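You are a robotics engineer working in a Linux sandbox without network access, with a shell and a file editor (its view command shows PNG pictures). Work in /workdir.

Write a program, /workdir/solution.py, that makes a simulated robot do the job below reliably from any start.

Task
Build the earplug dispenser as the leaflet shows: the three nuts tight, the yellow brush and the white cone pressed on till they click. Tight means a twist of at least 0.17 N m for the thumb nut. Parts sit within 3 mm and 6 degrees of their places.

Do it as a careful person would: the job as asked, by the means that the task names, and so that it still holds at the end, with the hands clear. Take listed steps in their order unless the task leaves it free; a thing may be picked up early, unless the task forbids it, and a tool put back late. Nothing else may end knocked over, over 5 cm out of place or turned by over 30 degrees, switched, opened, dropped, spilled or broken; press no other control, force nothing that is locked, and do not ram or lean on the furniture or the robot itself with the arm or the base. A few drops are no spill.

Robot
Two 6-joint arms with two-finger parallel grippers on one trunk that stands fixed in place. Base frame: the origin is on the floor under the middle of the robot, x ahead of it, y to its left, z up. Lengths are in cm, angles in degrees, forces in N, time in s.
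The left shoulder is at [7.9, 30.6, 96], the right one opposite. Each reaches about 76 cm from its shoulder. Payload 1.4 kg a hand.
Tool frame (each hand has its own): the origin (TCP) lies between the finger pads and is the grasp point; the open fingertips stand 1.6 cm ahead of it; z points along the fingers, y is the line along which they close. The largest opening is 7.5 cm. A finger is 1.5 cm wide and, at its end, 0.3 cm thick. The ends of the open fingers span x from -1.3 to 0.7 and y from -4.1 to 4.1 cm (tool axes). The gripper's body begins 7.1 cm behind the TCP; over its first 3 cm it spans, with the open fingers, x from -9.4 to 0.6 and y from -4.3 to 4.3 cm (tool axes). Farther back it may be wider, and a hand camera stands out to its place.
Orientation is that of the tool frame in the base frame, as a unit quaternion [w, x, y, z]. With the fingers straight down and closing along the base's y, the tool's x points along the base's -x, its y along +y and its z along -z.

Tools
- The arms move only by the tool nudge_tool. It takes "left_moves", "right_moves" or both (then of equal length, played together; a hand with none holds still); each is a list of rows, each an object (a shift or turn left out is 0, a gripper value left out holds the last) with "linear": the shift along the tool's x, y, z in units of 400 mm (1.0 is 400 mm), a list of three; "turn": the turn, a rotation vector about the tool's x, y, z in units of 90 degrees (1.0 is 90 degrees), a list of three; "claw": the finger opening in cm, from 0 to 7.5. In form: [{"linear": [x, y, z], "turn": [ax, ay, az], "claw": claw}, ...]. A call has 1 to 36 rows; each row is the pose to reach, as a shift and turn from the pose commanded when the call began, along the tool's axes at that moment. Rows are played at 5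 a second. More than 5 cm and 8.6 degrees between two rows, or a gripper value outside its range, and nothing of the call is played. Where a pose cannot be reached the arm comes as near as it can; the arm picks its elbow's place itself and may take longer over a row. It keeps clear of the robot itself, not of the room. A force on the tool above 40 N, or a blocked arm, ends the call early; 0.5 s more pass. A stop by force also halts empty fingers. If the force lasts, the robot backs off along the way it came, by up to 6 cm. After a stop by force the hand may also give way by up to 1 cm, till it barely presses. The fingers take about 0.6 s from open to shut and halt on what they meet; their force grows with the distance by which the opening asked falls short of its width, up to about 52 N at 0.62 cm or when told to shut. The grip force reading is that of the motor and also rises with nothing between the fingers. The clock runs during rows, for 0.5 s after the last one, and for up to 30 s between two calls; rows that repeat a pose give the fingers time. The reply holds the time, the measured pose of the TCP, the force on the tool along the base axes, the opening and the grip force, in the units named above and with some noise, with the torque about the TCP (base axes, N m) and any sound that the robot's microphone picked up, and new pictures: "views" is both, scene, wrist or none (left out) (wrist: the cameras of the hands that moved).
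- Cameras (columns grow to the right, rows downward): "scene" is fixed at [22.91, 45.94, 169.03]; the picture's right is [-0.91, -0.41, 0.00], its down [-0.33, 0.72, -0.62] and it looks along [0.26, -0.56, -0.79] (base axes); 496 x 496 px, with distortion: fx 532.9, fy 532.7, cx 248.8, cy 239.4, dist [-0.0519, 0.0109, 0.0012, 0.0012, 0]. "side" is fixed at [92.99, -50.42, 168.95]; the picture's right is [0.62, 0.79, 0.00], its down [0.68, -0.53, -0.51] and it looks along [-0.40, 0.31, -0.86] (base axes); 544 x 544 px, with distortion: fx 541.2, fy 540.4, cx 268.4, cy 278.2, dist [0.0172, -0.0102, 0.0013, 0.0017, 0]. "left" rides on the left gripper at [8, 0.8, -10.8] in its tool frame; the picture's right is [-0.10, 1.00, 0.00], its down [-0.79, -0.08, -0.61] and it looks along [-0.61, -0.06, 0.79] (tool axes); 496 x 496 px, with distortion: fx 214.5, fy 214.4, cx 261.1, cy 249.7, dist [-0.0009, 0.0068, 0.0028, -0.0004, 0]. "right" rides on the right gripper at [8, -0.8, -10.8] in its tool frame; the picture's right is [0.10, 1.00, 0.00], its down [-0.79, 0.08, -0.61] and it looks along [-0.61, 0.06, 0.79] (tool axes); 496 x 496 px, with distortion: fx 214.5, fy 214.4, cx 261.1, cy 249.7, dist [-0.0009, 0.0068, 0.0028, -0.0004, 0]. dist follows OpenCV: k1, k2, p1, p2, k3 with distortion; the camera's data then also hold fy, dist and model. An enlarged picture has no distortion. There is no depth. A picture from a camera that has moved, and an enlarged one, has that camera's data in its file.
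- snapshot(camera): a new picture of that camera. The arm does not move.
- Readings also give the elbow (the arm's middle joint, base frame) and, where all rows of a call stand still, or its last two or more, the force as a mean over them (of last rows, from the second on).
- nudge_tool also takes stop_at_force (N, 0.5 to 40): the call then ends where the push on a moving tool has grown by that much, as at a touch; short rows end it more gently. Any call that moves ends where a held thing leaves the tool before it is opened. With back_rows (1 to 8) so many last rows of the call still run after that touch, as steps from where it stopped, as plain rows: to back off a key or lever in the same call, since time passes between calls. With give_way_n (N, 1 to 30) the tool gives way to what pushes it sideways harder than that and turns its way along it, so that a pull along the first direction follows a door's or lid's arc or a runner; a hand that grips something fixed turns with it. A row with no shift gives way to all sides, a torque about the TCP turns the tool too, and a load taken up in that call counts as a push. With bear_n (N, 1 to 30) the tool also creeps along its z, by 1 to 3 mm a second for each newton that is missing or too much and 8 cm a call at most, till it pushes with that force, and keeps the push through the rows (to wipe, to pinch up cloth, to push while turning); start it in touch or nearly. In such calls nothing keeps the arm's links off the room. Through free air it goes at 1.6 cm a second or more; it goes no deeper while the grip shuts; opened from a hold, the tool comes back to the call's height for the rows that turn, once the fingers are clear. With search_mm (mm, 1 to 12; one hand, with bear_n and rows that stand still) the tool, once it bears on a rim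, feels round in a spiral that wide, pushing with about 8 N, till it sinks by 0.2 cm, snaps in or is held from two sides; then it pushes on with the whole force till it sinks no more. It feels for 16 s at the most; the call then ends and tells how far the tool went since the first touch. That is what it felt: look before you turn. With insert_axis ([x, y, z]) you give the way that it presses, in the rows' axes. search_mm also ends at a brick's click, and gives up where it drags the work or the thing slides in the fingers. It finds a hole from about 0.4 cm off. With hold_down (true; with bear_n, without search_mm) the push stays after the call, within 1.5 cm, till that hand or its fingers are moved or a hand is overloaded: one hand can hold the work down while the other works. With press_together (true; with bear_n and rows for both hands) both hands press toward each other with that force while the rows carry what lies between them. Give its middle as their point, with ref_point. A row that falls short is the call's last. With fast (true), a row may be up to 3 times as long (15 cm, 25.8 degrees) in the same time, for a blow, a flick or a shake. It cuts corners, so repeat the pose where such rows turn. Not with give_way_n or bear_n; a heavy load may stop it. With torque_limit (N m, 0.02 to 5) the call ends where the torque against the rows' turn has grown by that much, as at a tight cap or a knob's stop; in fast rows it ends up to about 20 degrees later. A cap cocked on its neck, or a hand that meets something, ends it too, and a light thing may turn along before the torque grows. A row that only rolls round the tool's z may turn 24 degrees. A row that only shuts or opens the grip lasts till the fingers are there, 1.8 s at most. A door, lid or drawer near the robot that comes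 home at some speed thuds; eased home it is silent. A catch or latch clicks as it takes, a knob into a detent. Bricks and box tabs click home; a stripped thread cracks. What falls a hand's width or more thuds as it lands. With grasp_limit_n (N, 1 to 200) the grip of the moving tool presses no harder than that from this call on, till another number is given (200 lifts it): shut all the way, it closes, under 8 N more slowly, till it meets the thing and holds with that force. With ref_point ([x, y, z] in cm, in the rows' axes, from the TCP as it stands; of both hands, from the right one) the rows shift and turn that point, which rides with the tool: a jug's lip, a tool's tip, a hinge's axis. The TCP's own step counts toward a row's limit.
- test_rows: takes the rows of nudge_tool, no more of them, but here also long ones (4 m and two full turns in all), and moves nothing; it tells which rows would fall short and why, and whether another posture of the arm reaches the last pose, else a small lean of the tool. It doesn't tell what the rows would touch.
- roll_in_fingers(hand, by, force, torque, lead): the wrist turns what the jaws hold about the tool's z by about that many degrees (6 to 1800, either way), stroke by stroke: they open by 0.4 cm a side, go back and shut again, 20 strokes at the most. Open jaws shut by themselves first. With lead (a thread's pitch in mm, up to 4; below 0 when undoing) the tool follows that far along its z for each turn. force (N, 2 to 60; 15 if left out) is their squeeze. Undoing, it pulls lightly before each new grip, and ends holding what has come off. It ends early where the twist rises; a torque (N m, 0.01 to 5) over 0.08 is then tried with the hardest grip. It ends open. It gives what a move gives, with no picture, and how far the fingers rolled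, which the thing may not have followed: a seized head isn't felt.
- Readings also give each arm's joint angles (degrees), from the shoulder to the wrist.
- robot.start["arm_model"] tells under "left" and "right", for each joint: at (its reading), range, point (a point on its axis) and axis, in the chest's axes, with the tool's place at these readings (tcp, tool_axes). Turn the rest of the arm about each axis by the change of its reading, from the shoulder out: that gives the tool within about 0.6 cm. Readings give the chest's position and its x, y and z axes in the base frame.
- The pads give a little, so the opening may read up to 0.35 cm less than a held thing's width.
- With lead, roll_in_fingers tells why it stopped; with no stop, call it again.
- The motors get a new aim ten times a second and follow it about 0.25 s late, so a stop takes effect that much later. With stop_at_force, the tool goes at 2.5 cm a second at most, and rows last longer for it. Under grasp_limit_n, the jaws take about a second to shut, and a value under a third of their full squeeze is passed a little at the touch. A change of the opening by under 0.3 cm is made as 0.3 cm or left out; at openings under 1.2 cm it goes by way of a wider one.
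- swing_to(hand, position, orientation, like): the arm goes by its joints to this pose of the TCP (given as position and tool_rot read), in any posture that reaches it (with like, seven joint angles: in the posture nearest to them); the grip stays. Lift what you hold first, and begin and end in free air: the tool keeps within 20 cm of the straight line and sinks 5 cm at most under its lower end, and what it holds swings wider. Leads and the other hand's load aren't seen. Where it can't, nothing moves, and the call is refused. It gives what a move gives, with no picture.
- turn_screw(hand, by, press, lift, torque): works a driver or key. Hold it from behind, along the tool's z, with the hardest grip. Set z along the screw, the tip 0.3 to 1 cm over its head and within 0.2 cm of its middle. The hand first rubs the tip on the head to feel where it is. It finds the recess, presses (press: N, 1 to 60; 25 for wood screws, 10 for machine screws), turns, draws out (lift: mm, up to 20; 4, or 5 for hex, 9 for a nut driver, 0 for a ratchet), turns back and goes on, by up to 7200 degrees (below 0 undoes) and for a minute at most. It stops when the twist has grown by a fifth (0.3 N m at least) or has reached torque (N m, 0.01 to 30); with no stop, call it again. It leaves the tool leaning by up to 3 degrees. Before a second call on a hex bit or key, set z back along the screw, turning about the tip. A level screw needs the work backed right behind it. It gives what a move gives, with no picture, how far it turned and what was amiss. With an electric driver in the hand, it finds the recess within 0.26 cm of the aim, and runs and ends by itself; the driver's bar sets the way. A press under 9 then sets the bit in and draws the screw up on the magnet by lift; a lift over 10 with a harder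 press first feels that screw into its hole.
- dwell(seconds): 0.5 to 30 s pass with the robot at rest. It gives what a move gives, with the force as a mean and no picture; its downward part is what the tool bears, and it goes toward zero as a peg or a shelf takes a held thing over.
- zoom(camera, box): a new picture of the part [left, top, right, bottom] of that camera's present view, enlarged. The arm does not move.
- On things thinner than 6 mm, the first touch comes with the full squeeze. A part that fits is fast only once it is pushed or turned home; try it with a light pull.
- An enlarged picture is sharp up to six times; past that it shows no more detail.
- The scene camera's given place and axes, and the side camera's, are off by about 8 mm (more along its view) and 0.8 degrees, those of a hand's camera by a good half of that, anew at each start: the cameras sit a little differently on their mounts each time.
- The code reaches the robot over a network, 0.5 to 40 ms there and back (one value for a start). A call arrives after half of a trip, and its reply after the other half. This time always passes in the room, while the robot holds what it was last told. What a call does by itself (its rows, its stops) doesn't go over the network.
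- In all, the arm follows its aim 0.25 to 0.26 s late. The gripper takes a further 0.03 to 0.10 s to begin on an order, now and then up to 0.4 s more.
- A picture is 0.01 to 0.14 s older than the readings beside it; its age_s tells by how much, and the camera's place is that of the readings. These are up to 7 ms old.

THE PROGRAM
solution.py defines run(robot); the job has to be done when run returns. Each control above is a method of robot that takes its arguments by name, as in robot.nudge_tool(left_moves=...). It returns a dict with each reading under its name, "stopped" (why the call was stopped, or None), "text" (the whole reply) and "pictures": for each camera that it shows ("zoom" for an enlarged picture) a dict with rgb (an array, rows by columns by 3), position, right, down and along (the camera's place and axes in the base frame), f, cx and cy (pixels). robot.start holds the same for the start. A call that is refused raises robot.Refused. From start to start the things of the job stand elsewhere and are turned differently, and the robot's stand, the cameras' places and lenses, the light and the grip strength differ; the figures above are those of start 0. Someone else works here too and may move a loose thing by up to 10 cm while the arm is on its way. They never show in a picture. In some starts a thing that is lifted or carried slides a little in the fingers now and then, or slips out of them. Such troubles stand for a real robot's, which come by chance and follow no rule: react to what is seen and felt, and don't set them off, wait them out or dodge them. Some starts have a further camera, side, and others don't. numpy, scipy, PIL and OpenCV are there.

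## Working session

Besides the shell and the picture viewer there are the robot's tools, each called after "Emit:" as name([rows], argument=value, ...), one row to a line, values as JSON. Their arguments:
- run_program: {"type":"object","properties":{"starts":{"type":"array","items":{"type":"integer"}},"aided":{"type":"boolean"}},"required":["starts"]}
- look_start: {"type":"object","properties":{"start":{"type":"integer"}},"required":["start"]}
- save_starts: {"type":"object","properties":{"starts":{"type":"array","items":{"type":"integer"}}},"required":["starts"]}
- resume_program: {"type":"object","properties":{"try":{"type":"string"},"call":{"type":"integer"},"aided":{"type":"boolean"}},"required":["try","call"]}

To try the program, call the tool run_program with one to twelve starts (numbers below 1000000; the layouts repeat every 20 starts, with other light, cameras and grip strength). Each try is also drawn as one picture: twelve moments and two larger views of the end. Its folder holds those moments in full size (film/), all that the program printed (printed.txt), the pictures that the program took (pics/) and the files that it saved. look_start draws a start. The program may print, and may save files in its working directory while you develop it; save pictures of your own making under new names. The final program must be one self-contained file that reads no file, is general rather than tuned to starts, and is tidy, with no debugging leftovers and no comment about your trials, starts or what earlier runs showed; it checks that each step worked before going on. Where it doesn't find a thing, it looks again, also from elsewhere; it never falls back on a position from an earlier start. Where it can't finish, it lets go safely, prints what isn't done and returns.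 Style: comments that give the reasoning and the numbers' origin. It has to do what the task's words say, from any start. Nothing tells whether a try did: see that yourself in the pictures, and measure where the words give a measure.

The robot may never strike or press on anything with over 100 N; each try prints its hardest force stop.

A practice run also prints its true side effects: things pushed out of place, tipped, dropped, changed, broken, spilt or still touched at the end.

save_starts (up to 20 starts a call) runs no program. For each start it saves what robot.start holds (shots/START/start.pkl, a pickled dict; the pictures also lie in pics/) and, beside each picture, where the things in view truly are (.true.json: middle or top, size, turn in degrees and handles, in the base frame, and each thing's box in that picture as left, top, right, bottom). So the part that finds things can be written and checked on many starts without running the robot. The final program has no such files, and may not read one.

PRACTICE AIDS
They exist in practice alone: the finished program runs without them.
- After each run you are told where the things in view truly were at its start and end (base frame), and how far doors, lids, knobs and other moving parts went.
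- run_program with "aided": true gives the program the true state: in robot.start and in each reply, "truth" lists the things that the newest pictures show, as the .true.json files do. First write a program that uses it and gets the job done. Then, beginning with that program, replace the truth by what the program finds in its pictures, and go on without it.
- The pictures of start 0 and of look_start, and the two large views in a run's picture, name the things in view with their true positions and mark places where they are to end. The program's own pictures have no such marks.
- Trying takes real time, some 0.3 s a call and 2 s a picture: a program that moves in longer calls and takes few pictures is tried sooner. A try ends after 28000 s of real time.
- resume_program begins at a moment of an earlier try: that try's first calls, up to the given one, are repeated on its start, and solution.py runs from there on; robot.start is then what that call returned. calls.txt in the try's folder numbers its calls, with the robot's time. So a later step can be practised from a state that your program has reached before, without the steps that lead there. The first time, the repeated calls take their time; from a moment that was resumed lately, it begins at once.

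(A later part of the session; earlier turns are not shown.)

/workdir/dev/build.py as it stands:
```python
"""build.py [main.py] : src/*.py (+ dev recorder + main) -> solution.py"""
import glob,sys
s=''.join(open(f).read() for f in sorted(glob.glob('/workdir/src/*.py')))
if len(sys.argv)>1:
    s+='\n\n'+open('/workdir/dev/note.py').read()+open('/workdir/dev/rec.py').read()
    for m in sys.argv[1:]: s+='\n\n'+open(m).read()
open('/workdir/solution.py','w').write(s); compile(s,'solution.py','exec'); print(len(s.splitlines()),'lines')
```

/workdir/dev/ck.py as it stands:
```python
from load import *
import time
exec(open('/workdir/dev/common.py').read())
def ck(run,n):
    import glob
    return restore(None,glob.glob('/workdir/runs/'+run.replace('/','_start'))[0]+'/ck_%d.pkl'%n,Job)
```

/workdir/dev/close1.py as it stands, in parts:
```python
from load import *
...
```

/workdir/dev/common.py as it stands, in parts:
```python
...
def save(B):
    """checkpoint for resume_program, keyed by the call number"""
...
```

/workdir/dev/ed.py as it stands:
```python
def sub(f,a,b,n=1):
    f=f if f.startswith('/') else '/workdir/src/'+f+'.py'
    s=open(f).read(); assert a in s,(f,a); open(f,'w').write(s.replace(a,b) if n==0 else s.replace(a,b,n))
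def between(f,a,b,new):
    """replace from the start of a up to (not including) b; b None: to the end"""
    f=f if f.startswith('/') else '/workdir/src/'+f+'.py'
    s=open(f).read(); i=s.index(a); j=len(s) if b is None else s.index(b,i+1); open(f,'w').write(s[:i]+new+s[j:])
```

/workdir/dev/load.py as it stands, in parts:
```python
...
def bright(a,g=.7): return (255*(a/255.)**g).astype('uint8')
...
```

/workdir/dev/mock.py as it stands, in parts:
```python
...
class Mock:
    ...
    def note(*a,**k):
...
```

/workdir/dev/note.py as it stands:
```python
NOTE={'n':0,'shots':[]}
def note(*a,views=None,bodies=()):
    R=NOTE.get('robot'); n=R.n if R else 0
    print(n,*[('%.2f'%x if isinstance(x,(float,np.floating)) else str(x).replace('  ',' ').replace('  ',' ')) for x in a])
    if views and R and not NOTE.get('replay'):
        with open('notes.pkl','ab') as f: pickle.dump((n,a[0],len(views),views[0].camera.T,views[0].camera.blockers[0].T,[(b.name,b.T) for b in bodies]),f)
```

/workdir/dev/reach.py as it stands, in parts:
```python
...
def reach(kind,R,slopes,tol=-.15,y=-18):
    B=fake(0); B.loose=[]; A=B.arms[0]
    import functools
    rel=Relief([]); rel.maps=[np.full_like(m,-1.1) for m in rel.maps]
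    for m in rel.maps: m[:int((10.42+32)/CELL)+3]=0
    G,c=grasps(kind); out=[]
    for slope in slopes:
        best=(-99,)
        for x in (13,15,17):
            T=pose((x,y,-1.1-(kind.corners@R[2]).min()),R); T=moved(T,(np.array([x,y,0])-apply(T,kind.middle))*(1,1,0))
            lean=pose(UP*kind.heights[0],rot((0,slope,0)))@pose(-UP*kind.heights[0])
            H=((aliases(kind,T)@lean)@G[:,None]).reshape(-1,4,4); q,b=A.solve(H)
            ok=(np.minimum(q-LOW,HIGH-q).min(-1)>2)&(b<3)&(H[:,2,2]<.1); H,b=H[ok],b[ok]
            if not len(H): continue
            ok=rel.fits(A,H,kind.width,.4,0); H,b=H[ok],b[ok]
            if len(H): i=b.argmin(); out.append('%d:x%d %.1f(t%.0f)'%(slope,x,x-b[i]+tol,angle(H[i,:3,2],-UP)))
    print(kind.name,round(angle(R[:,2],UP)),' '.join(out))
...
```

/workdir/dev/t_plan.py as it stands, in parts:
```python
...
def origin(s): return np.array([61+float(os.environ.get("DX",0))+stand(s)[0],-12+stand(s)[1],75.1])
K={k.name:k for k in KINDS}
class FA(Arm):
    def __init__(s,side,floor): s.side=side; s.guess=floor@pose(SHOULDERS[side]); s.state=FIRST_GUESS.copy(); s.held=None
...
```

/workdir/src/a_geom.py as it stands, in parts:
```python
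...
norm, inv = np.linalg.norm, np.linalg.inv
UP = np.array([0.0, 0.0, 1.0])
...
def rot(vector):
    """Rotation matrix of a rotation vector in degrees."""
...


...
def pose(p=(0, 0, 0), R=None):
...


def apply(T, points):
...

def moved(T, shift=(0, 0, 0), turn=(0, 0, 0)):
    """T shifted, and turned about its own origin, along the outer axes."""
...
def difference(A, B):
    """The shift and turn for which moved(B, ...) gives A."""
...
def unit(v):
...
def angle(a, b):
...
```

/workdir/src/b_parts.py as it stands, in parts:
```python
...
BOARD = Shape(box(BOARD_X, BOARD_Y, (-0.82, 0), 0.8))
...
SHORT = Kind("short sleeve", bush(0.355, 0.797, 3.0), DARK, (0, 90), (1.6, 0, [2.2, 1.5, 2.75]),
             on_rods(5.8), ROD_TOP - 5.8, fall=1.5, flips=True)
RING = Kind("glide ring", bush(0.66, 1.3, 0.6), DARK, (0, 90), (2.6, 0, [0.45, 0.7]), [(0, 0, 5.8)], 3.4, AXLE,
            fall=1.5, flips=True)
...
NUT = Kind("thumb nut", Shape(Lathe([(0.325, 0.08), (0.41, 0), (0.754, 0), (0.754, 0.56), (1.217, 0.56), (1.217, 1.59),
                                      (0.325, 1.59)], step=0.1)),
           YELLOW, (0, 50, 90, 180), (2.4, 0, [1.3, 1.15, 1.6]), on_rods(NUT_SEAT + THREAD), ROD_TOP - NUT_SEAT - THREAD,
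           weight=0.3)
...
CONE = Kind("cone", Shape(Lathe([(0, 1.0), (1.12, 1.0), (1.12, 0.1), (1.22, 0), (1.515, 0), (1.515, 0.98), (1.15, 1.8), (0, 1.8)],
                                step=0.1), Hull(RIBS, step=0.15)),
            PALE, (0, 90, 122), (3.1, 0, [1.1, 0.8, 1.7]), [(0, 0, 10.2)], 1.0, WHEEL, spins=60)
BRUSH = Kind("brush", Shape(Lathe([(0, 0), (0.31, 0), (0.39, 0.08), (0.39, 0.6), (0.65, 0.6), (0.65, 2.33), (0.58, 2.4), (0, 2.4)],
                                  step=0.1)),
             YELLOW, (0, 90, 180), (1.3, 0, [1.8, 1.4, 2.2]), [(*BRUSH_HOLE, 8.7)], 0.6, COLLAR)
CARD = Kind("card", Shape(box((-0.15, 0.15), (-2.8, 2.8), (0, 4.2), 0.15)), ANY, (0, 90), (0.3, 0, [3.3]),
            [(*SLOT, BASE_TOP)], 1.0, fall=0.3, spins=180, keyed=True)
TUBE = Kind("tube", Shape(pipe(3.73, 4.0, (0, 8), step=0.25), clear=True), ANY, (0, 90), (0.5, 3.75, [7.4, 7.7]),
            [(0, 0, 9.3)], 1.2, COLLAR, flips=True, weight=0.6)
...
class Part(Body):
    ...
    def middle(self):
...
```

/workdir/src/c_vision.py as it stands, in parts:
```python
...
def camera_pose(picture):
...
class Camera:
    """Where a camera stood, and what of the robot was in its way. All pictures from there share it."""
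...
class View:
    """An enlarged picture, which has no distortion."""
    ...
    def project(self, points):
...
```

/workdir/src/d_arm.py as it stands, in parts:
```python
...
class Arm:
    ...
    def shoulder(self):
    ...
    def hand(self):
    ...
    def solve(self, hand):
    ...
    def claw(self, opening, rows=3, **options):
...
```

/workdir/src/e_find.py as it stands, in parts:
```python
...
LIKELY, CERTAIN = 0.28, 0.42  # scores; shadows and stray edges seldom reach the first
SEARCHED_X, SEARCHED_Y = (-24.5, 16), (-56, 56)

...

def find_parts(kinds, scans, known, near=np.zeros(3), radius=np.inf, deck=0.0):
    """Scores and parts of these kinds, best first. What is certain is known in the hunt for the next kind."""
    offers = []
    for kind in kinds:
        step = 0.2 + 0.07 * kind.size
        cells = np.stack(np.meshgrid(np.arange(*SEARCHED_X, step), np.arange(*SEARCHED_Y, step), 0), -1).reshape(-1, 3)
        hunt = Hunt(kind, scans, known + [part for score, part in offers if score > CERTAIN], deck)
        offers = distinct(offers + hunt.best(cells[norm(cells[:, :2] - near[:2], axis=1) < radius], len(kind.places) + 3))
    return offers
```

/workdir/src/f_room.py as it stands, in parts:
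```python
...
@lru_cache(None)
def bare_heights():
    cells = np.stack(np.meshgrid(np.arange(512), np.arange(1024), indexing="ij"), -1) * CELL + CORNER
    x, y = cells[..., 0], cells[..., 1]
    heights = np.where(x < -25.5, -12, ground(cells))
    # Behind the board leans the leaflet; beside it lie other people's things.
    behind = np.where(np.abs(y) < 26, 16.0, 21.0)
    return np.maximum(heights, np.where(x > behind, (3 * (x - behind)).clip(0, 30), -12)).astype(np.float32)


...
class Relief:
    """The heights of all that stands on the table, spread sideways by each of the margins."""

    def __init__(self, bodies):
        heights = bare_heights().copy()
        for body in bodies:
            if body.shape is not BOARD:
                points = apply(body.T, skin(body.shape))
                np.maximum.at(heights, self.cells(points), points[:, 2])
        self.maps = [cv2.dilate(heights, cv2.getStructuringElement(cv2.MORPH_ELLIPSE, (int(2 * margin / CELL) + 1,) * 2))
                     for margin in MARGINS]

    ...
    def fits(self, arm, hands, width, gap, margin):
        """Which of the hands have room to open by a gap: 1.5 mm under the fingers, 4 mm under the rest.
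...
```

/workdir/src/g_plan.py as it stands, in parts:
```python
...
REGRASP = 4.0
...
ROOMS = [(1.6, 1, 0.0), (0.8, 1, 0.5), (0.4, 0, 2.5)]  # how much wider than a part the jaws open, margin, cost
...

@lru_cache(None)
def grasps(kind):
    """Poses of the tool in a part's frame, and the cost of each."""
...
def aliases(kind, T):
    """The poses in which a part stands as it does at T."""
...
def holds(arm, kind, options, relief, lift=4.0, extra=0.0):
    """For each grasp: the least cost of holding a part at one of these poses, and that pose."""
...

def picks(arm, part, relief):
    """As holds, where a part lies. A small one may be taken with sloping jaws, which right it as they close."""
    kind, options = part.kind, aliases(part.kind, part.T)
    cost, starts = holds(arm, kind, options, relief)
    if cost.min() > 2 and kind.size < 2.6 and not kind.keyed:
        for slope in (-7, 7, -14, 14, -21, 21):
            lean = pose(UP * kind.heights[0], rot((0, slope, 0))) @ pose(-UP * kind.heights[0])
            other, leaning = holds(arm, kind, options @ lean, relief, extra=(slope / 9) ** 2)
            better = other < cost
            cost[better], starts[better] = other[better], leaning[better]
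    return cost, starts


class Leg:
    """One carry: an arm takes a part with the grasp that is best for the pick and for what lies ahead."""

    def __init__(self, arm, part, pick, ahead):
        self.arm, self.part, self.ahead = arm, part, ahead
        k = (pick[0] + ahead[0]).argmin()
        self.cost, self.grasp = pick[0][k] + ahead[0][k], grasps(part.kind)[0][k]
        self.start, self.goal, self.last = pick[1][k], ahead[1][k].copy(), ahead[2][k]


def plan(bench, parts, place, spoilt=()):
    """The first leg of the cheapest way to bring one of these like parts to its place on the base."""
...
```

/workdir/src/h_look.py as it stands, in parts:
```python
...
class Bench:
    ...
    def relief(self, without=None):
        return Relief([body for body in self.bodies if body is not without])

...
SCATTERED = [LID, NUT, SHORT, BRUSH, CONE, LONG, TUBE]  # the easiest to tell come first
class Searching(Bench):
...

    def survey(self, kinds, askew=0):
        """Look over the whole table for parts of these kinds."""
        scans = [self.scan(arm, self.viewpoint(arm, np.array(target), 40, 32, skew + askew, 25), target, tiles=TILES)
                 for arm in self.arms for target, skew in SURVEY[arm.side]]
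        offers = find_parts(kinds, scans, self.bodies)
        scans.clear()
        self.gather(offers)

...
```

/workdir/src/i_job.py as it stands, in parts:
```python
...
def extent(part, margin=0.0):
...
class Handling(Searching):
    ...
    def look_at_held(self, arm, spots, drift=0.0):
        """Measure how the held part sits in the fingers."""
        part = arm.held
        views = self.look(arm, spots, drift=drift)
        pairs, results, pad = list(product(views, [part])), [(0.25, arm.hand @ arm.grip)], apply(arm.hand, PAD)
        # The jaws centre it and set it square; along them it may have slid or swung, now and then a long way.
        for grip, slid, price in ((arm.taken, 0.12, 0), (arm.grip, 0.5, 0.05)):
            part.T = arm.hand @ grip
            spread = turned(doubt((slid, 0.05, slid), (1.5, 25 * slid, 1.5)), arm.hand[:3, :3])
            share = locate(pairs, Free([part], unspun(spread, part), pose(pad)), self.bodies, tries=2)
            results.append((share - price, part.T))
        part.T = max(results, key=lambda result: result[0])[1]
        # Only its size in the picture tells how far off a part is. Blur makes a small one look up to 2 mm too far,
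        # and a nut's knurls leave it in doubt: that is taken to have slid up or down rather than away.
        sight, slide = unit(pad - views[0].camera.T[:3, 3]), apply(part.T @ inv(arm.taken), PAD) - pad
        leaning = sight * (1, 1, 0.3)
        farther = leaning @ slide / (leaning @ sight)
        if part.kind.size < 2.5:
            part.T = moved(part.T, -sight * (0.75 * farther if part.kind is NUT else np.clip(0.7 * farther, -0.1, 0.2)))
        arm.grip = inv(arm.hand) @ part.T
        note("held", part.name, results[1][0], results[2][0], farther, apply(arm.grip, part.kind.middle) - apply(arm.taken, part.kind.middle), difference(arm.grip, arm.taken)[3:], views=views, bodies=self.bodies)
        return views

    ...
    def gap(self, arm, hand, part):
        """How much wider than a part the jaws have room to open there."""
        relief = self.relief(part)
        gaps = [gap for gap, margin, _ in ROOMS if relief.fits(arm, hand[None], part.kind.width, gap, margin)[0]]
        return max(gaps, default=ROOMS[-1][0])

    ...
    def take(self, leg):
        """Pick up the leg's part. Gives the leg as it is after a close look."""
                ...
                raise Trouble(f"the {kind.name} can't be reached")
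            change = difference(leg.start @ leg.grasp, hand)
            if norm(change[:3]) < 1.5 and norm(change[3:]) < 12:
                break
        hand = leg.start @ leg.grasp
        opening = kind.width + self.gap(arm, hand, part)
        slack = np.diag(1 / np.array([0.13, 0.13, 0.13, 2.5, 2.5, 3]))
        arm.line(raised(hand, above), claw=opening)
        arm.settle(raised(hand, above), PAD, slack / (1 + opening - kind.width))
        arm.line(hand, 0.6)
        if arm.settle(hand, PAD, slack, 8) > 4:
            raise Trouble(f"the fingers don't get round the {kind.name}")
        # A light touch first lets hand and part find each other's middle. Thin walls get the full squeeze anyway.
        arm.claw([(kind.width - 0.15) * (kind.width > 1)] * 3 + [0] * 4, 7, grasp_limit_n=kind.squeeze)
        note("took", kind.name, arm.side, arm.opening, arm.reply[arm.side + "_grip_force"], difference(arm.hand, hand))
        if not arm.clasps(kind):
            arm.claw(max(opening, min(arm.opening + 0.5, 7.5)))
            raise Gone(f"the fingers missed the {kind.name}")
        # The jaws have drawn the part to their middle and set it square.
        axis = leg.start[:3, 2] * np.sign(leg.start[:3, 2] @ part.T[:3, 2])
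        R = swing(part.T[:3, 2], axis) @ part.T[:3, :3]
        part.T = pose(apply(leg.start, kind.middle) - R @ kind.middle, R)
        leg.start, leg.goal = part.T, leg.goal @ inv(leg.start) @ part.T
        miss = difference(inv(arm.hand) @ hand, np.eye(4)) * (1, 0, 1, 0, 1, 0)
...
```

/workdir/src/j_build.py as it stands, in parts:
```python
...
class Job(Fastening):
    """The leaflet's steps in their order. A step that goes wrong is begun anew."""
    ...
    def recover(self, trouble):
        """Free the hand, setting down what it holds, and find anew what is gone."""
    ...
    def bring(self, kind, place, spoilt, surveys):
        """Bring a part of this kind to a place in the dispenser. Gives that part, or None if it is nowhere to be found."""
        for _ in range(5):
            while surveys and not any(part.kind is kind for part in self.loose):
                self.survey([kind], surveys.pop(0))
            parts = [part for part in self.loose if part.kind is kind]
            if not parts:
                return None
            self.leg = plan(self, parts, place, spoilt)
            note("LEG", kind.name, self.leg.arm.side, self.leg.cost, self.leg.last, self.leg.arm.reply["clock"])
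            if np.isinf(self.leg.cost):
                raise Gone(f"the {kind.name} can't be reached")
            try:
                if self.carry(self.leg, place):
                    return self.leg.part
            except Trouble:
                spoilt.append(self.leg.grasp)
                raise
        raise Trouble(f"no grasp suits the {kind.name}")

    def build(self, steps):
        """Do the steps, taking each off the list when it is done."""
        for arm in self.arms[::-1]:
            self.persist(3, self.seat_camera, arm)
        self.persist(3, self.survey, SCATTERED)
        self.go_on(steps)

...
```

```bash
cd /workdir/dev; cat > s_.py <<'E'
from t_plan import *
ims=[]
for s in (0,3,6,7,12,13,15,19):
    st=pickle.load(open(f'/workdir/shots/{s}/start.pkl','rb')); p=st['pictures']['scene']
    xs,ys=np.arange(40,-28,-.25),np.arange(70,-70,-.25)
    W=np.stack(np.meshgrid(xs,ys,[-1.1],indexing='ij'),-1)[:,:,0]+origin(s)
    v=View(p,Camera(camera_pose(p))); px=v.project(W)[0]
    im=bright(cv2.remap(v.rgb,*px.astype('f4').transpose(2,0,1),cv2.INTER_LINEAR))
    for x in (16,21): im[int((40-x)*4),::4]=(255,0,0)
    for y in (-56,-50,-26,-18,0,26,50): im[::4,int((70-y)*4)]=(0,0,255)
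    ims.append(im)
cv2.imwrite('/tmp/a.png',np.vstack([np.hstack(ims[i:i+2]) for i in range(0,8,2)])[...,::-1])
L=pickle.load(open('/workdir/dev/lay.pkl','rb'))
P=np.array([apply(T,K[n].middle) for s in range(20) for n,T in L[s]]); print(np.sort(P[:,0])[[0,1,2,-4,-3,-2,-1]],np.sort(P[:,1])[[0,1,2,3,4,-4,-3,-2,-1]])
E
timeout 100 python s_.py
```

```text
[-22.87 -22.82 -22.33  14.46  14.62  14.72  14.72] [-42.82 -42.81 -41.64 -41.56 -41.4   43.16  43.33  43.55  43.61]
```

View /tmp/a.png

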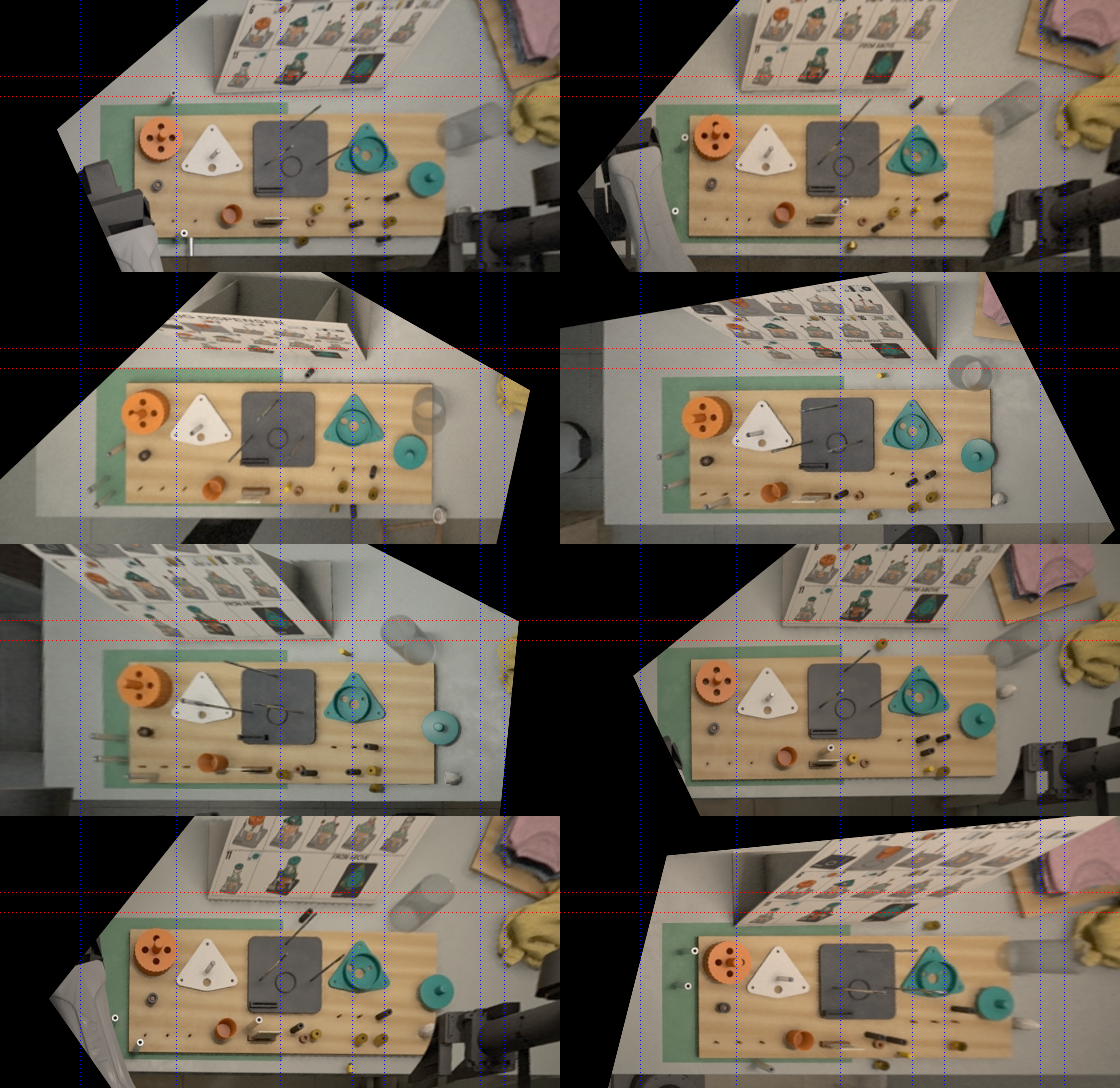

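```bash
cd /workdir/dev; cat > s_.py <<'E'
from ed import *
# wall behind the board
sub('f_room',"def bare_heights():","def bare_heights(back):")
sub('f_room',"behind = np.where(np.abs(y) < 26, 16.0, 21.0)","behind = back + np.where(np.abs(y) < 26, 16.0, 21.0)")
sub('f_room',"""    def __init__(self, bodies):
        heights = bare_heights().copy()
        for body in bodies:
            if body.shape is not BOARD:""","""    def __init__(self, bodies, without):
        # A part that is seen far back shows that the table is free up to there.
        heights = bare_heights(max(int(without.middle[0]) - 12, 0) if without else 0).copy()
        for body in bodies:
            if body.shape is not BOARD and body is not without:""")
sub('f_room',"@lru_cache(None)\ndef bare_heights","@lru_cache(3)\ndef bare_heights")
sub('h_look',"Relief([body for body in self.bodies if body is not without])","Relief(self.bodies, without)")
sub('f_room','''"""The heights of all that stands on the table, spread''','''"""The heights of all that stands on the table (but for one part), spread''')
# search region
sub('e_find',"SEARCHED_X, SEARCHED_Y = (-24.5, 16), (-56, 56)","NEAR_BOARD, IN_REACH = ((-24.5, 16), (-48, 48)), ((-24.5, 20), (-56, 56))  # ranges of x and y that are searched")
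sub('e_find',"radius=np.inf, deck=0.0):","radius=np.inf, deck=0.0, region=IN_REACH):")
sub('e_find',"np.meshgrid(np.arange(*SEARCHED_X, step), np.arange(*SEARCHED_Y, step), 0)","np.meshgrid(*[np.arange(*bounds, step) for bounds in region], 0)")
sub('h_look','''    def survey(self, kinds, askew=0):
        """Look over the whole table for parts of these kinds."""''','''    def survey(self, kinds, region, askew=0):
        """Look over the whole table for parts of these kinds, with the views turned by some degrees."""''')
sub('h_look',"offers = find_parts(kinds, scans, self.bodies)","offers = find_parts(kinds, scans, self.bodies, region=region)")
sub('j_build',"self.survey([kind], surveys.pop(0))","self.survey([kind], IN_REACH, surveys.pop(0))")
sub('j_build',"self.survey, SCATTERED)","self.survey, SCATTERED, NEAR_BOARD)")
# picks
between('g_plan',"def picks(","class Leg",'''def picks(arm, part, relief):
    """As holds, where a part lies.

    A small one that is hard to get at is taken as if it leant, the tube as if it stood nearer: the closing jaws draw it there."""
    kind, options, feigned = part.kind, aliases(part.kind, part.T), []
    if kind is TUBE:
        back = unit(apply(inv(part.T), arm.shoulder[:3, 3]) * (1, 1, 0))
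        feigned = [(pose(part.T[:3, :3] @ back * shift) @ options, 2 + 2 * shift) for shift in (0.5, 1, 1.5)]
    elif kind.size < 2.6 and not kind.keyed:
        pivot = pose(UP * kind.heights[0])
        feigned = [(options @ pivot @ pose(R=rot((0, side * slope, 0))) @ inv(pivot), (slope / 9) ** 2)
                   for slope in range(7, 36, 7) for side in (-1, 1)]
    cost, starts = holds(arm, kind, options, relief)
    for options, price in feigned if cost.min() > 2 else []:
        if price < cost.min() + REGRASP:
            other, where = holds(arm, kind, options, relief, extra=price)
            better = other < cost
            cost[better], starts[better] = other[better], where[better]
    return cost, starts


''')
sub('i_job',"""        gaps = [gap for gap, margin, _ in ROOMS if relief.fits(arm, hand[None], part.kind.width, gap, margin)[0]]
""","""        rooms = ROOMS + [(3.2, 1, 0.0)] * (part.kind is TUBE)  # its wall curves in behind the pads
        gaps = [gap for gap, margin, _ in rooms if relief.fits(arm, hand[None], part.kind.width, gap, margin)[0]]
""")
sub('i_job',"slack / (1 + opening - kind.width))","slack / min(1 + opening - kind.width, 2.6))")
sub('i_job',"""        arm.claw([(kind.width - 0.15) * (kind.width > 1)] * 3 + [0] * 4, 7, grasp_limit_n=kind.squeeze)
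""","""        arm.claw(max(kind.width - 0.15, 1.15), grasp_limit_n=kind.squeeze)
        arm.claw(0, 4)
""")
sub('i_job',"""middle. Thin walls get the full squeeze anyway.""","middle.")
sub('i_job',"""        # Only its size in the picture tells how far off a part is. Blur makes a small one look up to 2 mm too far,
        # and a nut's knurls leave it in doubt: that is taken to have slid up or down rather than away.
""","""        # Only its size in the picture tells how far off a part is. Blur makes a small one look up to 2 mm too far.
        # Knurls and an edge-on view leave it in doubt: such a part is taken to have slid up or down rather than away.
""")
sub('i_job',"""        if part.kind.size < 2.5:
            part.T = moved(part.T, -sight * (0.75 * farther if part.kind is NUT else np.clip(0.7 * farther, -0.1, 0.2)))
""","""        if part.kind in (NUT, RING, CARD):
            part.T = moved(part.T, -sight * 0.75 * farther)
        elif part.kind.size < 2.5:
            part.T = moved(part.T, -sight * np.clip(0.7 * farther, -0.1, 0.2))
""")
E
python s_.py; sed -i 's/rel=Relief(\[\])/rel=Relief([],None)/' reach.py; cat > s_.py <<'E'
from ck import *
for r,n,k in (('030/179',800,NUT),('030/175',1041,TUBE),('030/169',688,NUT)):
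    B=ck(r,n); P=[p for p in B.loose if p.kind is k]; t=time.time()
    L=plan(B,P,np.array(k.places[-1])); h=L.start@L.grasp
    print(r,L.cost,L.last,L.arm.side,difference(L.start,L.part.T)[:3],angle(L.start[:3,2],L.part.T[:3,2]),L.arm.solve(h),L.goal[:3,3],time.time()-t)
E
timeout 300 python s_.py;  timeout 400 python t_plan.py 9 3
```

```text
030/179 11.214989759103402 True right [ 0.18 -0.43  0.08] 21.0 (array([ -1.45,  81.93, -52.79,   5.79,   8.  , -29.64]), np.float64(-0.7521476851247755)) [-2.34 -6.47  9.92] 1.2570996284484863
030/175 6.87787658795311 True right [-0.96  0.23  0.14] 0.0 (array([-14.15,  74.77, -46.17,  -2.04, -10.52,   1.06]), np.float64(-1.4424455553690905)) [0.06 0.16 9.3 ] 0.6832566261291504
030/169 2.2687513863396753 True right [0. 0. 0.] 0.0 (array([-14.75,  34.3 ,  37.23,  42.46,   7.81,  18.56]), np.float64(-22.96805704734844)) [-2.32 -6.1   9.92] 0.6596381664276123
9: |cu 0.0R8>8 |lo 0.0R44>44 0.0R28>28 0.7R12>12 |ax 0.0R14>14 |sh 0.0R20>20 0.1R4>4 1.6R22>68 |gl 0.8R20>20 |wh 0.1R38>38 |co 0.0R10>10 |th 0.0R20>20 0.2R1>0 1.9R24>20 |br 1.9R16>16 |co 0.2R13>12 |ca 0.5L50>50 |tu 0.0R50>58 |li 0.0R15>16 32s 409M
3: |cu 0.0R32>32 |lo 0.0R55>56 0.6R56>56 4.0L43>44R36>36 |ax 0.0R54>54 |sh 0.0R56>56 0.0R44>44 3.4R55(-1.7)>52 |gl 1.6R50>50 |wh 4.0L66>66 |co 0.0R42>42 |th 0.0R54>56 0.4R44>46 2.4R42>48 |br 6.3R49>48 |co 5.8R52(-1.4)>50 |ca 3.3R18>18 |tu 1.6R66>72 |li 0.0R64>72 36s 410M
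```

```bash
cd /workdir/dev; cat > s_.py <<'E'
from ed import *
sub('i_job',"""        # A light touch first lets hand and part find each other's middle.
        arm.claw(max(kind.width - 0.15, 1.15), grasp_limit_n=kind.squeeze)
        arm.claw(0, 4)
""","""        if kind.width > 1:  # a light touch first lets hand and part find each other's middle
            arm.claw(kind.width - 0.15, 2)
        arm.claw(0, 4, grasp_limit_n=kind.squeeze)
""")
E
python s_.py; cat > m_far.py <<'E'
SCREW=False
def main(robot):
    global picks
    J=Job(robot); J.build([]); save(J)
    def truth(kind):
        r=robot.snapshot(camera='right')
        for t in r.get('truth',[]):
            if kind.name.split()[-1] in str(t)[:60]: note('TRUTH',str(t)[:260])
    def test(part):
        kind=part.kind
        try:
            J.leg=plan(J,[part],np.array(kind.places[-1])); note('LEG',kind.name,J.leg.cost,J.leg.last)
            J.leg=leg=J.take(J.leg); A=leg.arm
            J.look_at_held(A,[extent(part,.7)]); truth(kind)
            J.recover(None)
        except Trouble as t:
            note('TROUBLE',t); J.recover(t)
    for kind in (NUT,TUBE,SHORT):
        part=max((p for p in J.loose if p.kind is kind),key=lambda p:p.middle[0])
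        if part.middle[0]>11: test(part)
    for kind,slope in ((NUT,-28),(NUT,-14),(BRUSH,-35)) if J.arms[0].shoulder[1,3]<-15 else ((NUT,-21),(CONE,-28)):
        def picks(arm,part,relief):
            pivot=pose(UP*kind.heights[0])
            return holds(arm,kind,aliases(kind,part.T)@pivot@pose(R=rot((0,slope,0)))@inv(pivot),relief)
        note('FORCED',slope)
        P=[p for p in J.loose if p.kind is kind and p.T[2,2]>.98]
        if P: test(max(P,key=lambda p:p.middle[0]))
E
cd ..; python dev/build.py dev/common.py dev/m_far.py
```

```text
2342 lines
```

Emit:
run_program(starts=[179,175], aided=true)

```text
start 179: the program ran to its end; ended at 222 s after 148 calls; force stops 0; side effects: none; picture: runs/031_start179/film.png
truly, at the start (base frame, cm): catch cup middle [46.5, 3.0, 76.4], turned -90.0 degrees; long sleeve middle [40.0, 11.4, 76.2], turned -80.0 degrees; long sleeve middle [59.5, 30.7, 76.2], turned -52.0 degrees; long sleeve middle [67.8, 29.1, 76.2], turned 72.0 degrees; axle plate middle [62.6, 7.0, 77.1], turned -90.0 degrees; glide ring middle [54.0, 20.5, 76.2], turned -90.0 degrees; dosing wheel middle [65.0, 20.0, 77.5], turned -90.0 degrees; short sleeve middle [47.3, -14.8, 76.6], turned 116.0 degrees; short sleeve middle [46.2, -19.9, 76.6], turned 8.0 degrees; short sleeve middle [53.6, -35.7, 76.6], turned -113.0 degrees; collar plate middle [62.6, -30.5, 76.0], turned -90.0 degrees; hopper tube middle [66.4, -51.3, 78.9], turned -49.0 degrees; hopper lid middle [55.0, -44.5, 76.6], turned -90.0 degrees; sign card middle [45.0, -6.5, 77.2], turned -90.0 degrees; thumb nut middle [39.8, -18.5, 74.8], turned 165.0 degrees; thumb nut middle [74.0, -31.3, 74.8], turned 6.0 degrees
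truly, at the end (base frame, cm): catch cup middle [46.5, 3.0, 76.4], turned -90.0 degrees; long sleeve middle [40.0, 11.4, 76.2], turned -80.0 degrees; long sleeve middle [59.5, 30.7, 76.2], turned -52.0 degrees; long sleeve middle [67.8, 29.1, 76.2], turned 72.0 degrees; axle plate middle [62.6, 7.0, 77.1], turned -90.0 degrees; glide ring middle [54.0, 20.5, 76.2], turned -90.0 degrees; dosing wheel middle [65.0, 20.0, 77.5], turned -90.0 degrees; short sleeve middle [47.3, -14.8, 76.6], turned 116.0 degrees; short sleeve middle [46.2, -19.9, 76.6], turned 8.0 degrees; short sleeve middle [53.6, -35.7, 76.6], turned -113.0 degrees; collar plate middle [62.6, -30.5, 76.0], turned -90.0 degrees; hopper tube middle [66.4, -51.3, 78.9], turned -49.0 degrees; hopper lid middle [55.0, -44.5, 76.6], turned -90.0 degrees; sign card middle [45.0, -6.5, 77.2], turned -90.0 degrees; thumb nut middle [39.8, -18.5, 74.8], turned 165.0 degrees; thumb nut middle [74.7, -32.6, 74.8], turned -54.0 degrees
 real 419 {'zoom': (86, 110), 'swing_to': (2, 2), 'nudge_tool': (60, 208)}

start 175: the program ran to its end; ended at 253 s after 160 calls; force stops 0; side effects: none; picture: runs/031_start175/film.png
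truly, at the start (base frame, cm): catch cup middle [46.5, -2.0, 76.4], turned -90.0 degrees; long sleeve middle [47.6, -8.6, 77.3], turned -125.0 degrees; long sleeve middle [48.2, 25.0, 76.2], turned 167.0 degrees; long sleeve middle [42.1, 19.2, 77.3], turned 33.0 degrees; axle plate middle [62.6, 2.0, 77.1], turned -90.0 degrees; glide ring middle [54.0, 15.5, 76.2], turned -90.0 degrees; dosing wheel middle [65.0, 15.0, 77.5], turned -90.0 degrees; short sleeve middle [74.8, -22.1, 75.5], turned -104.0 degrees; short sleeve middle [47.0, -19.4, 76.6], turned -20.0 degrees; short sleeve middle [50.5, -40.5, 76.6], turned -90.0 degrees; collar plate middle [62.6, -35.5, 76.0], turned -90.0 degrees; hopper tube middle [75.7, -47.3, 78.5], turned 166.0 degrees; hopper lid middle [56.4, -54.0, 76.6], turned 0.0 degrees; sign card middle [45.0, -11.5, 77.2], turned -90.0 degrees; thumb nut middle [45.7, -24.3, 75.9], turned 43.0 degrees; thumb nut middle [44.8, -35.5, 75.9], turned -90.0 degrees
truly, at the end (base frame, cm): catch cup middle [46.5, -2.0, 76.4], turned -90.0 degrees; long sleeve middle [47.6, -8.6, 77.3], turned -125.0 degrees; long sleeve middle [48.2, 25.0, 76.2], turned 167.0 degrees; long sleeve middle [42.1, 19.2, 77.3], turned 33.0 degrees; axle plate middle [62.6, 2.0, 77.1], turned -90.0 degrees; glide ring middle [54.0, 15.5, 76.2], turned -90.0 degrees; dosing wheel middle [65.0, 15.0, 77.5], turned -90.0 degrees; short sleeve middle [53.3, 4.0, 76.6], turned -91.0 degrees; short sleeve middle [47.0, -19.4, 76.6], turned -20.0 degrees; short sleeve middle [50.5, -40.5, 76.6], turned -90.0 degrees; collar plate middle [62.6, -35.5, 76.0], turned -90.0 degrees; hopper tube middle [74.2, -49.4, 78.7], turned -175.0 degrees; hopper lid middle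 [56.4, -54.0, 76.6], turned 0.0 degrees; sign card middle [45.0, -11.5, 77.2], turned -90.0 degrees; thumb nut middle [55.1, -43.9, 75.9], turned -32.0 degrees; thumb nut middle [44.8, -35.5, 75.9], turned -90.0 degrees
 real 483 {'zoom': (87, 115), 'swing_to': (3, 3), 'nudge_tool': (68, 253), 'snapshot': (2, 3)}
```

```bash
cd /workdir; rm -rf runs/*/pics; for s in 179 175; do sed -n '/SAVED/,$p' runs/031_start$s*/log.txt | grep -v -e " look " -e settle -e " down "| cut -c1-230; done
```

```text
78 SAVED real 235
78 LEG thumb nut 13.22 True
81 refit thumb nut 0.79 [ 13.07 -19.31 -1.14] 0.03
84 refit thumb nut 0.34 [ 12.89 -19.01 -1.11] 0.01
84 TROUBLE the thumb nut is not where it was seen
97 closer thumb nut 0.35 [ 13.36 -19.26 -0.64] 0.63 [ 12.99 -19.32 -0.32] 0.34
97 found thumb nut 0.63 [ 12.99 -19.32 -0.32] 0.34
97 FORCED -28
97 LEG thumb nut 6.17 True
100 refit thumb nut 0.80 [ 13.07 -19.32 -1.13] 0.03
103 refit thumb nut 0.65 [ 13.08 -19.11 -1.19] 0.13
110 took thumb nut right 0.00 42.40 [ 0.14 0.08 0.47 -0.03 -0.36 0.27]
111 TROUBLE the fingers missed the thumb nut
118 found thumb nut 0.61 [ 13.79 -20.62 -0.41] 0.28
118 FORCED -14
118 LEG thumb nut inf True
121 refit thumb nut 0.81 [ 13.76 -20.69 -1.11] 0.15
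121 TROUBLE the thumb nut can't be reached
122 FORCED -35
122 LEG brush 2.67 True
125 refit brush 0.54 [-18.21 -10.18 -0.02] 0.03
128 refit brush 0.63 [-18.15 -10.13 0.03] 0.03
140 took brush right 0.00 41.70 [ 0.07 0.05 0.05 -0.37 0.53 -2.24]
141 TROUBLE the fingers missed the brush
148 found brush 0.42 [-16.81 -13.21 0.65] 90.75
78 SAVED real 239
78 LEG tube 7.09 True
81 refit tube 0.69 [ 14.24 -30.38 -0.6 ] 8.47
84 refit tube 0.67 [ 14.22 -30.21 -0.56] 8.87
91 took tube right 0.31 58.60 [ 0.13 0.01 0.26 0.36 -0.38 0.89]
92 STOP ['stopped in row 9 (right hand): the held thing left the tool; the commanded pose is now the measured one']
93 TROUBLE the tube slipped out of the fingers
97 base [-0.04 -0. -0. -0. 0. 0.15]
103 found tube 0.44 [ 13.19 -32.38 3.58] 10.60
103 LEG short sleeve 4.39 True
106 refit short sleeve 0.72 [13.83 -5.08 -1.09] 0.06
109 refit short sleeve 0.71 [13.78 -5.03 -1.15] 0.09
116 took short sleeve right 1.45 58.50 [ 0.33 0.04 0.29 0.34 -0.56 -0.01]
119 held short sleeve 0.82 0.77 0.27 [-0.23 -0. -0.05] [-0.25 -0.41 0.35]
120 TRUTH {'name': 'long sleeve', 'centre': [47.6, -8.6, 77.3], 'size': [1.6, 1.6, 4.5], 'yaw': -125.0, 'tilt': 0, 'foot_top_z': [75.1, 79.6]}
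120 TRUTH {'name': 'long sleeve', 'centre': [48.2, 25.0, 76.2], 'size': [1.6, 1.6, 4.5], 'yaw': 167.0, 'tilt': 0, 'foot_top_z': [74.0, 78.5]}
120 TRUTH {'name': 'long sleeve', 'centre': [42.1, 19.2, 77.3], 'size': [1.6, 1.6, 4.5], 'yaw': 33.0, 'tilt': 0, 'foot_top_z': [75.1, 79.6]}
120 TRUTH {'name': 'short sleeve', 'centre': [74.9, -22.3, 77.6], 'size': [1.6, 1.6, 3.0], 'yaw': -106.0, 'tilt': 14, 'foot_top_z': [75.9, 79.3]}
120 TRUTH {'name': 'short sleeve', 'centre': [47.0, -19.4, 76.6], 'size': [1.6, 1.6, 3.0], 'yaw': -20.0, 'tilt': 0, 'foot_top_z': [75.1, 78.1]}
120 TRUTH {'name': 'short sleeve', 'centre': [50.5, -40.5, 76.6], 'size': [1.6, 1.6, 3.0], 'yaw': -90.0, 'tilt': 0, 'foot_top_z': [75.1, 78.1]}
123 held short sleeve 0.83 0.78 0.38 [-0.26 0. 0.04] [-0.14 -0. 0.19]
127 FORCED -21
127 LEG thumb nut 1.47 True
130 refit thumb nut 0.67 [-15.27 -7.29 -0.06] 0.04
133 refit thumb nut 0.75 [-15.29 -7.28 -0. ] 0.03
139 took thumb nut right 2.34 53.90 [ 0.08 0.08 0.12 0.63 -0.49 0.37]
142 held thumb nut 0.45 0.41 0.09 [-0.03 0.15 0.02] [-6.06 -0.69 5.2 ]
143 TRUTH {'name': 'thumb nut', 'centre': [45.8, -24.5, 78.2], 'size': [2.4, 2.4, 1.6], 'yaw': 47.0, 'tilt': 7, 'foot_top_z': [77.2, 79.2]}
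143 TRUTH {'name': 'thumb nut', 'centre': [44.8, -35.5, 75.9], 'size': [2.4, 2.4, 1.6], 'yaw': -90.0, 'tilt': 0, 'foot_top_z': [75.1, 76.7]}
146 held thumb nut 0.56 0.64 0.27 [-0.02 0.14 0.08] [-9.89 -0.04 8.42]
150 FORCED -28
150 LEG cone 3.40 True
153 refit cone 0.19 [-12.35 -35.37 0.28] 10.44
153 TROUBLE the cone is not where it was seen
160 found cone 0.43 [-13.39 -29.55 1.71] 0.10
```

```bash
cd /workdir/dev; awk '$1>=103 && $1<=110' ../runs/031_start179/log.txt; python show.py 031/179 right 101 111; awk '$1>=128 && $1<=140' ../runs/031_start179/log.txt;  python show.py 031/179 right 126 141; awk '$1>=84 && $1<=92 || $1>=109 && $1<=116' ../runs/031_start175/log.txt; python show.py 031/175 right 82 92; python show.py 031/175 right 107 117; python show.py 031/179 refit 80 130
```

```text
103 look right 0.79 0.80 1.48 [ 0.06 -0.03 0.1 0.05 -0.21 0.03]
103 refit thumb nut 0.65 [ 13.08 -19.11 -1.19] 0.13
106 settle 2 0.83
108 settle 1 1.00
110 took thumb nut right 0.00 42.40 [ 0.14 0.08 0.47 -0.03 -0.36 0.27]
101 nudge 20 [ -1.96  74.86 -45.94   7.28  13.49 -41.  ] [75.43, -31.31, 79.3] [1.0, 0.0, 0.5] 5.36 
104 nudge 11 [ 0.21  3.63 -0.67 -2.29 -0.6   0.2 ] [75.24, -31.21, 76.2] [2.4, 0.2, -0.4] 2.76 
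105 nudge 4 [-0.02  0.62 -0.7   0.48  0.03 -0.3 ] [75.21, -31.23, 75.83] [1.9, -0.4, -1.2] 2.76 
106 nudge 4 [ 0.03 -0.25  0.49  0.81 -0.05 -0.01] [74.82, -31.22, 75.54] [0.9, -0.3, -1.4] 2.76 
107 nudge 7 [-0.11  1.63 -0.57 -2.    0.53  0.11] [75.09, -31.18, 74.63] [1.0, -0.3, 0.3] 2.76 
108 nudge 4 [ 0.03  0.27 -0.51  1.61 -0.21  0.  ] [74.71, -31.2, 74.21] [1.1, -0.7, 0.2] 2.76 
109 nudge 2 [-0.05  0.04 -0.1   0.01  0.    0.  ] [74.72, -31.26, 74.23] [-0.1, -0.7, 0.0] 2.25 
110 nudge 4 [ 0.08 -0.36  0.58 -1.22  0.01 -0.1 ] [74.99, -31.17, 74.6] [1.5, -1.5, -1.3] 0.0 
111 nudge 3 [-0.02  0.09 -0.19  0.11 -0.01  0.  ] [75.0, -31.2, 74.6] [1.4, 0.2, -0.3] 2.81 
128 look right 0.71 0.69 7.91 [ 0.52 -0.08 -0.11 -0.17 -0.5 -0.4 ]
128 refit brush 0.63 [-18.15 -10.13 0.03] 0.03
134 settle 5 1.33
138 settle 3 0.99
140 took brush right 0.00 41.70 [ 0.07 0.05 0.05 -0.37 0.53 -2.24]
126 nudge 21 [ 16.9   24.07  58.28 -42.6   -5.   -39.3 ] [43.63, -22.99, 78.83] [-0.8, 0.5, -2.1] 4.26 
129 nudge 9 [ 0.78  5.98  0.45 -6.89  0.19  0.2 ] [43.41, -22.45, 76.81] [-2.0, 0.0, -0.8] 2.05 
130 nudge 4 [-0.34 -0.08 -0.03 -0.   -0.06 -0.39] [43.52, -22.68, 76.88] [-0.4, 0.0, 0.8] 2.05 
131 nudge 4 [ 0.16  0.01  0.   -0.   -0.04 -0.01] [43.5, -22.6, 76.88] [-0.6, -0.3, -0.7] 2.05 
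132 nudge 4 [-0.01  0.01  0.01  0.01 -0.61  0.2 ] [43.5, -22.78, 76.89] [-0.7, 0.2, -0.3] 2.05 
133 nudge 4 [ 0.   -0.01 -0.   -0.01  0.1  -0.  ] [43.5, -22.75, 76.9] [0.0, -0.2, 0.6] 2.05 
134 nudge 4 [-0.06  0.01 -0.03  0.09  0.12  0.  ] [43.5, -22.75, 76.87] [-0.4, 0.1, -1.4] 2.05 
135 nudge 9 [-0.05  4.97 -1.52 -6.61  0.99 -0.2 ] [44.83, -22.09, 76.18] [1.0, 0.7, 1.5] 2.05 
136 nudge 4 [ 0.95  0.11 -0.09  5.5  -3.29  0.8 ] [43.19, -22.87, 74.71] [-0.9, -0.1, -0.6] 2.07 
137 nudge 4 [ 0.05  0.   -0.01 -0.7  -0.22  0.1 ] [43.41, -22.83, 74.91] [-0.2, -0.4, 0.0] 2.07 
138 nudge 4 [-0.12  0.02 -0.04  0.03 -0.08  0.91] [43.39, -22.88, 74.87] [-0.8, 0.1, 0.2] 2.07 
139 nudge 2 [-0.03 -0.   -0.01 -0.    0.08 -0.  ] [43.4, -22.88, 74.87] [-0.7, 0.1, -1.0] 1.15 
140 nudge 4 [0. 0. 0. 0. 0. 0.] [43.4, -22.88, 74.87] [-0.3, -0.7, -0.8] 0.0 
141 nudge 3 [-0.    0.   -0.01 -0.    0.   -0.  ] [43.41, -22.88, 74.87] [-0.1, 0.2, -1.0] 2.09 
84 look right 0.00 0.00 0.00 [0. 0. 0. 0. 0. 0.]
84 refit tube 0.67 [ 14.22 -30.21 -0.56] 8.87
86 settle 1 0.83
90 settle 3 1.10
91 took tube right 0.31 58.60 [ 0.13 0.01 0.26 0.36 -0.38 0.89]
92 STOP ['stopped in row 9 (right hand): the held thing left the tool; the commanded pose is now the measured one']
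109 look right 0.76 0.69 2.89 [-0.07 -0.03 0.04 -0.15 0.06 0.15]
109 refit short sleeve 0.71 [13.78 -5.03 -1.15] 0.09
111 settle 1 0.61
114 settle 2 0.89
116 took short sleeve right 1.45 58.50 [ 0.33 0.04 0.29 0.34 -0.56 -0.01]
82 nudge 15 [-13.55  69.59 -47.22   5.99 -14.1    3.8 ] [73.52, -50.15, 86.36] [-1.8, 0.2, -0.6] 3.54 
85 nudge 9 [ 0.29  1.95  0.73 -3.59 -0.39 -0.4 ] [73.88, -50.01, 84.66] [1.2, 1.0, -0.6] 3.54 
86 nudge 4 [-0.06 -0.04  0.09  0.58  0.59  0.1 ] [73.78, -49.89, 84.43] [0.3, 0.0, -0.2] 3.54 
87 nudge 9 [ 0.18  1.53  0.93 -3.08 -0.49  0.1 ] [73.92, -49.82, 82.92] [-1.8, 0.8, -0.9] 3.54 
88 nudge 4 [-0.27 -0.13  0.19  0.89  1.2  -0.  ] [73.71, -49.76, 82.6] [0.5, 0.1, -0.7] 3.54 
89 nudge 4 [-0.18  0.08 -0.14 -0.01  0.5  -0.1 ] [73.73, -49.85, 82.62] [-0.8, 0.6, -0.9] 3.54 
90 nudge 4 [ 0.01  0.13 -0.34  0.32 -0.39  0.  ] [73.7, -49.95, 82.62] [-4.9, 0.3, -0.1] 3.54 
91 nudge 4 [ 0.   0.  -0.1 -0.2  0.1  0. ] [73.8, -49.94, 82.75] [-3.6, 1.2, 0.1] 0.31 
92 nudge 9 [ 0.05 -2.34 -1.47  2.87 -0.01 -0.  ] [74.05, -49.95, 85.73] [1.2, 0.2, -2.7] 0.0 stopped in row 9 (right hand): the held thing left the tool; the commanded pose is now the measured one
107 nudge 13 [  6.95  74.7  -49.42  12.48   2.5  -17.9 ] [74.23, -22.31, 79.87] [-4.9, -1.2, 0.6] 4.6 
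110 nudge 9 [ 0.05  2.11 -0.87 -3.46  0.39 -0.2 ] [75.0, -22.06, 79.05] [2.9, 0.7, -1.9] 3.2 
111 nudge 4 [-0.01  0.98 -0.61  1.27  0.4  -0.  ] [74.57, -22.01, 77.96] [-2.1, -0.5, -0.3] 3.2 
112 nudge 7 [-0.04  2.13 -0.32 -1.9  -0.39  0.1 ] [74.6, -22.16, 76.26] [-2.7, -1.3, 0.3] 3.2 
113 nudge 4 [-0.03 -0.01 -0.   -0.09  0.09 -0.  ] [74.63, -22.17, 76.31] [-3.2, 0.2, 0.5] 3.2 
114 nudge 4 [ 0.08  0.09 -0.29  0.09  0.01  0.1 ] [74.69, -22.05, 76.37] [-3.9, -0.2, -0.9] 3.2 
115 nudge 2 [ 0.01 -0.06 -0.18 -0.48  0.    0.  ] [74.92, -22.01, 76.71] [-1.7, 0.6, -0.6] 1.53 
116 nudge 4 [-0.03  0.02 -0.1   0.09 -0.01  0.1 ] [74.94, -22.05, 76.73] [-3.2, 0.0, 0.0] 1.45 
117 nudge 9 [ 0.03 -2.95  0.9   2.81 -0.   -0.1 ] [74.63, -22.06, 78.72] [4.8, 0.5, -1.1] 1.45 
```

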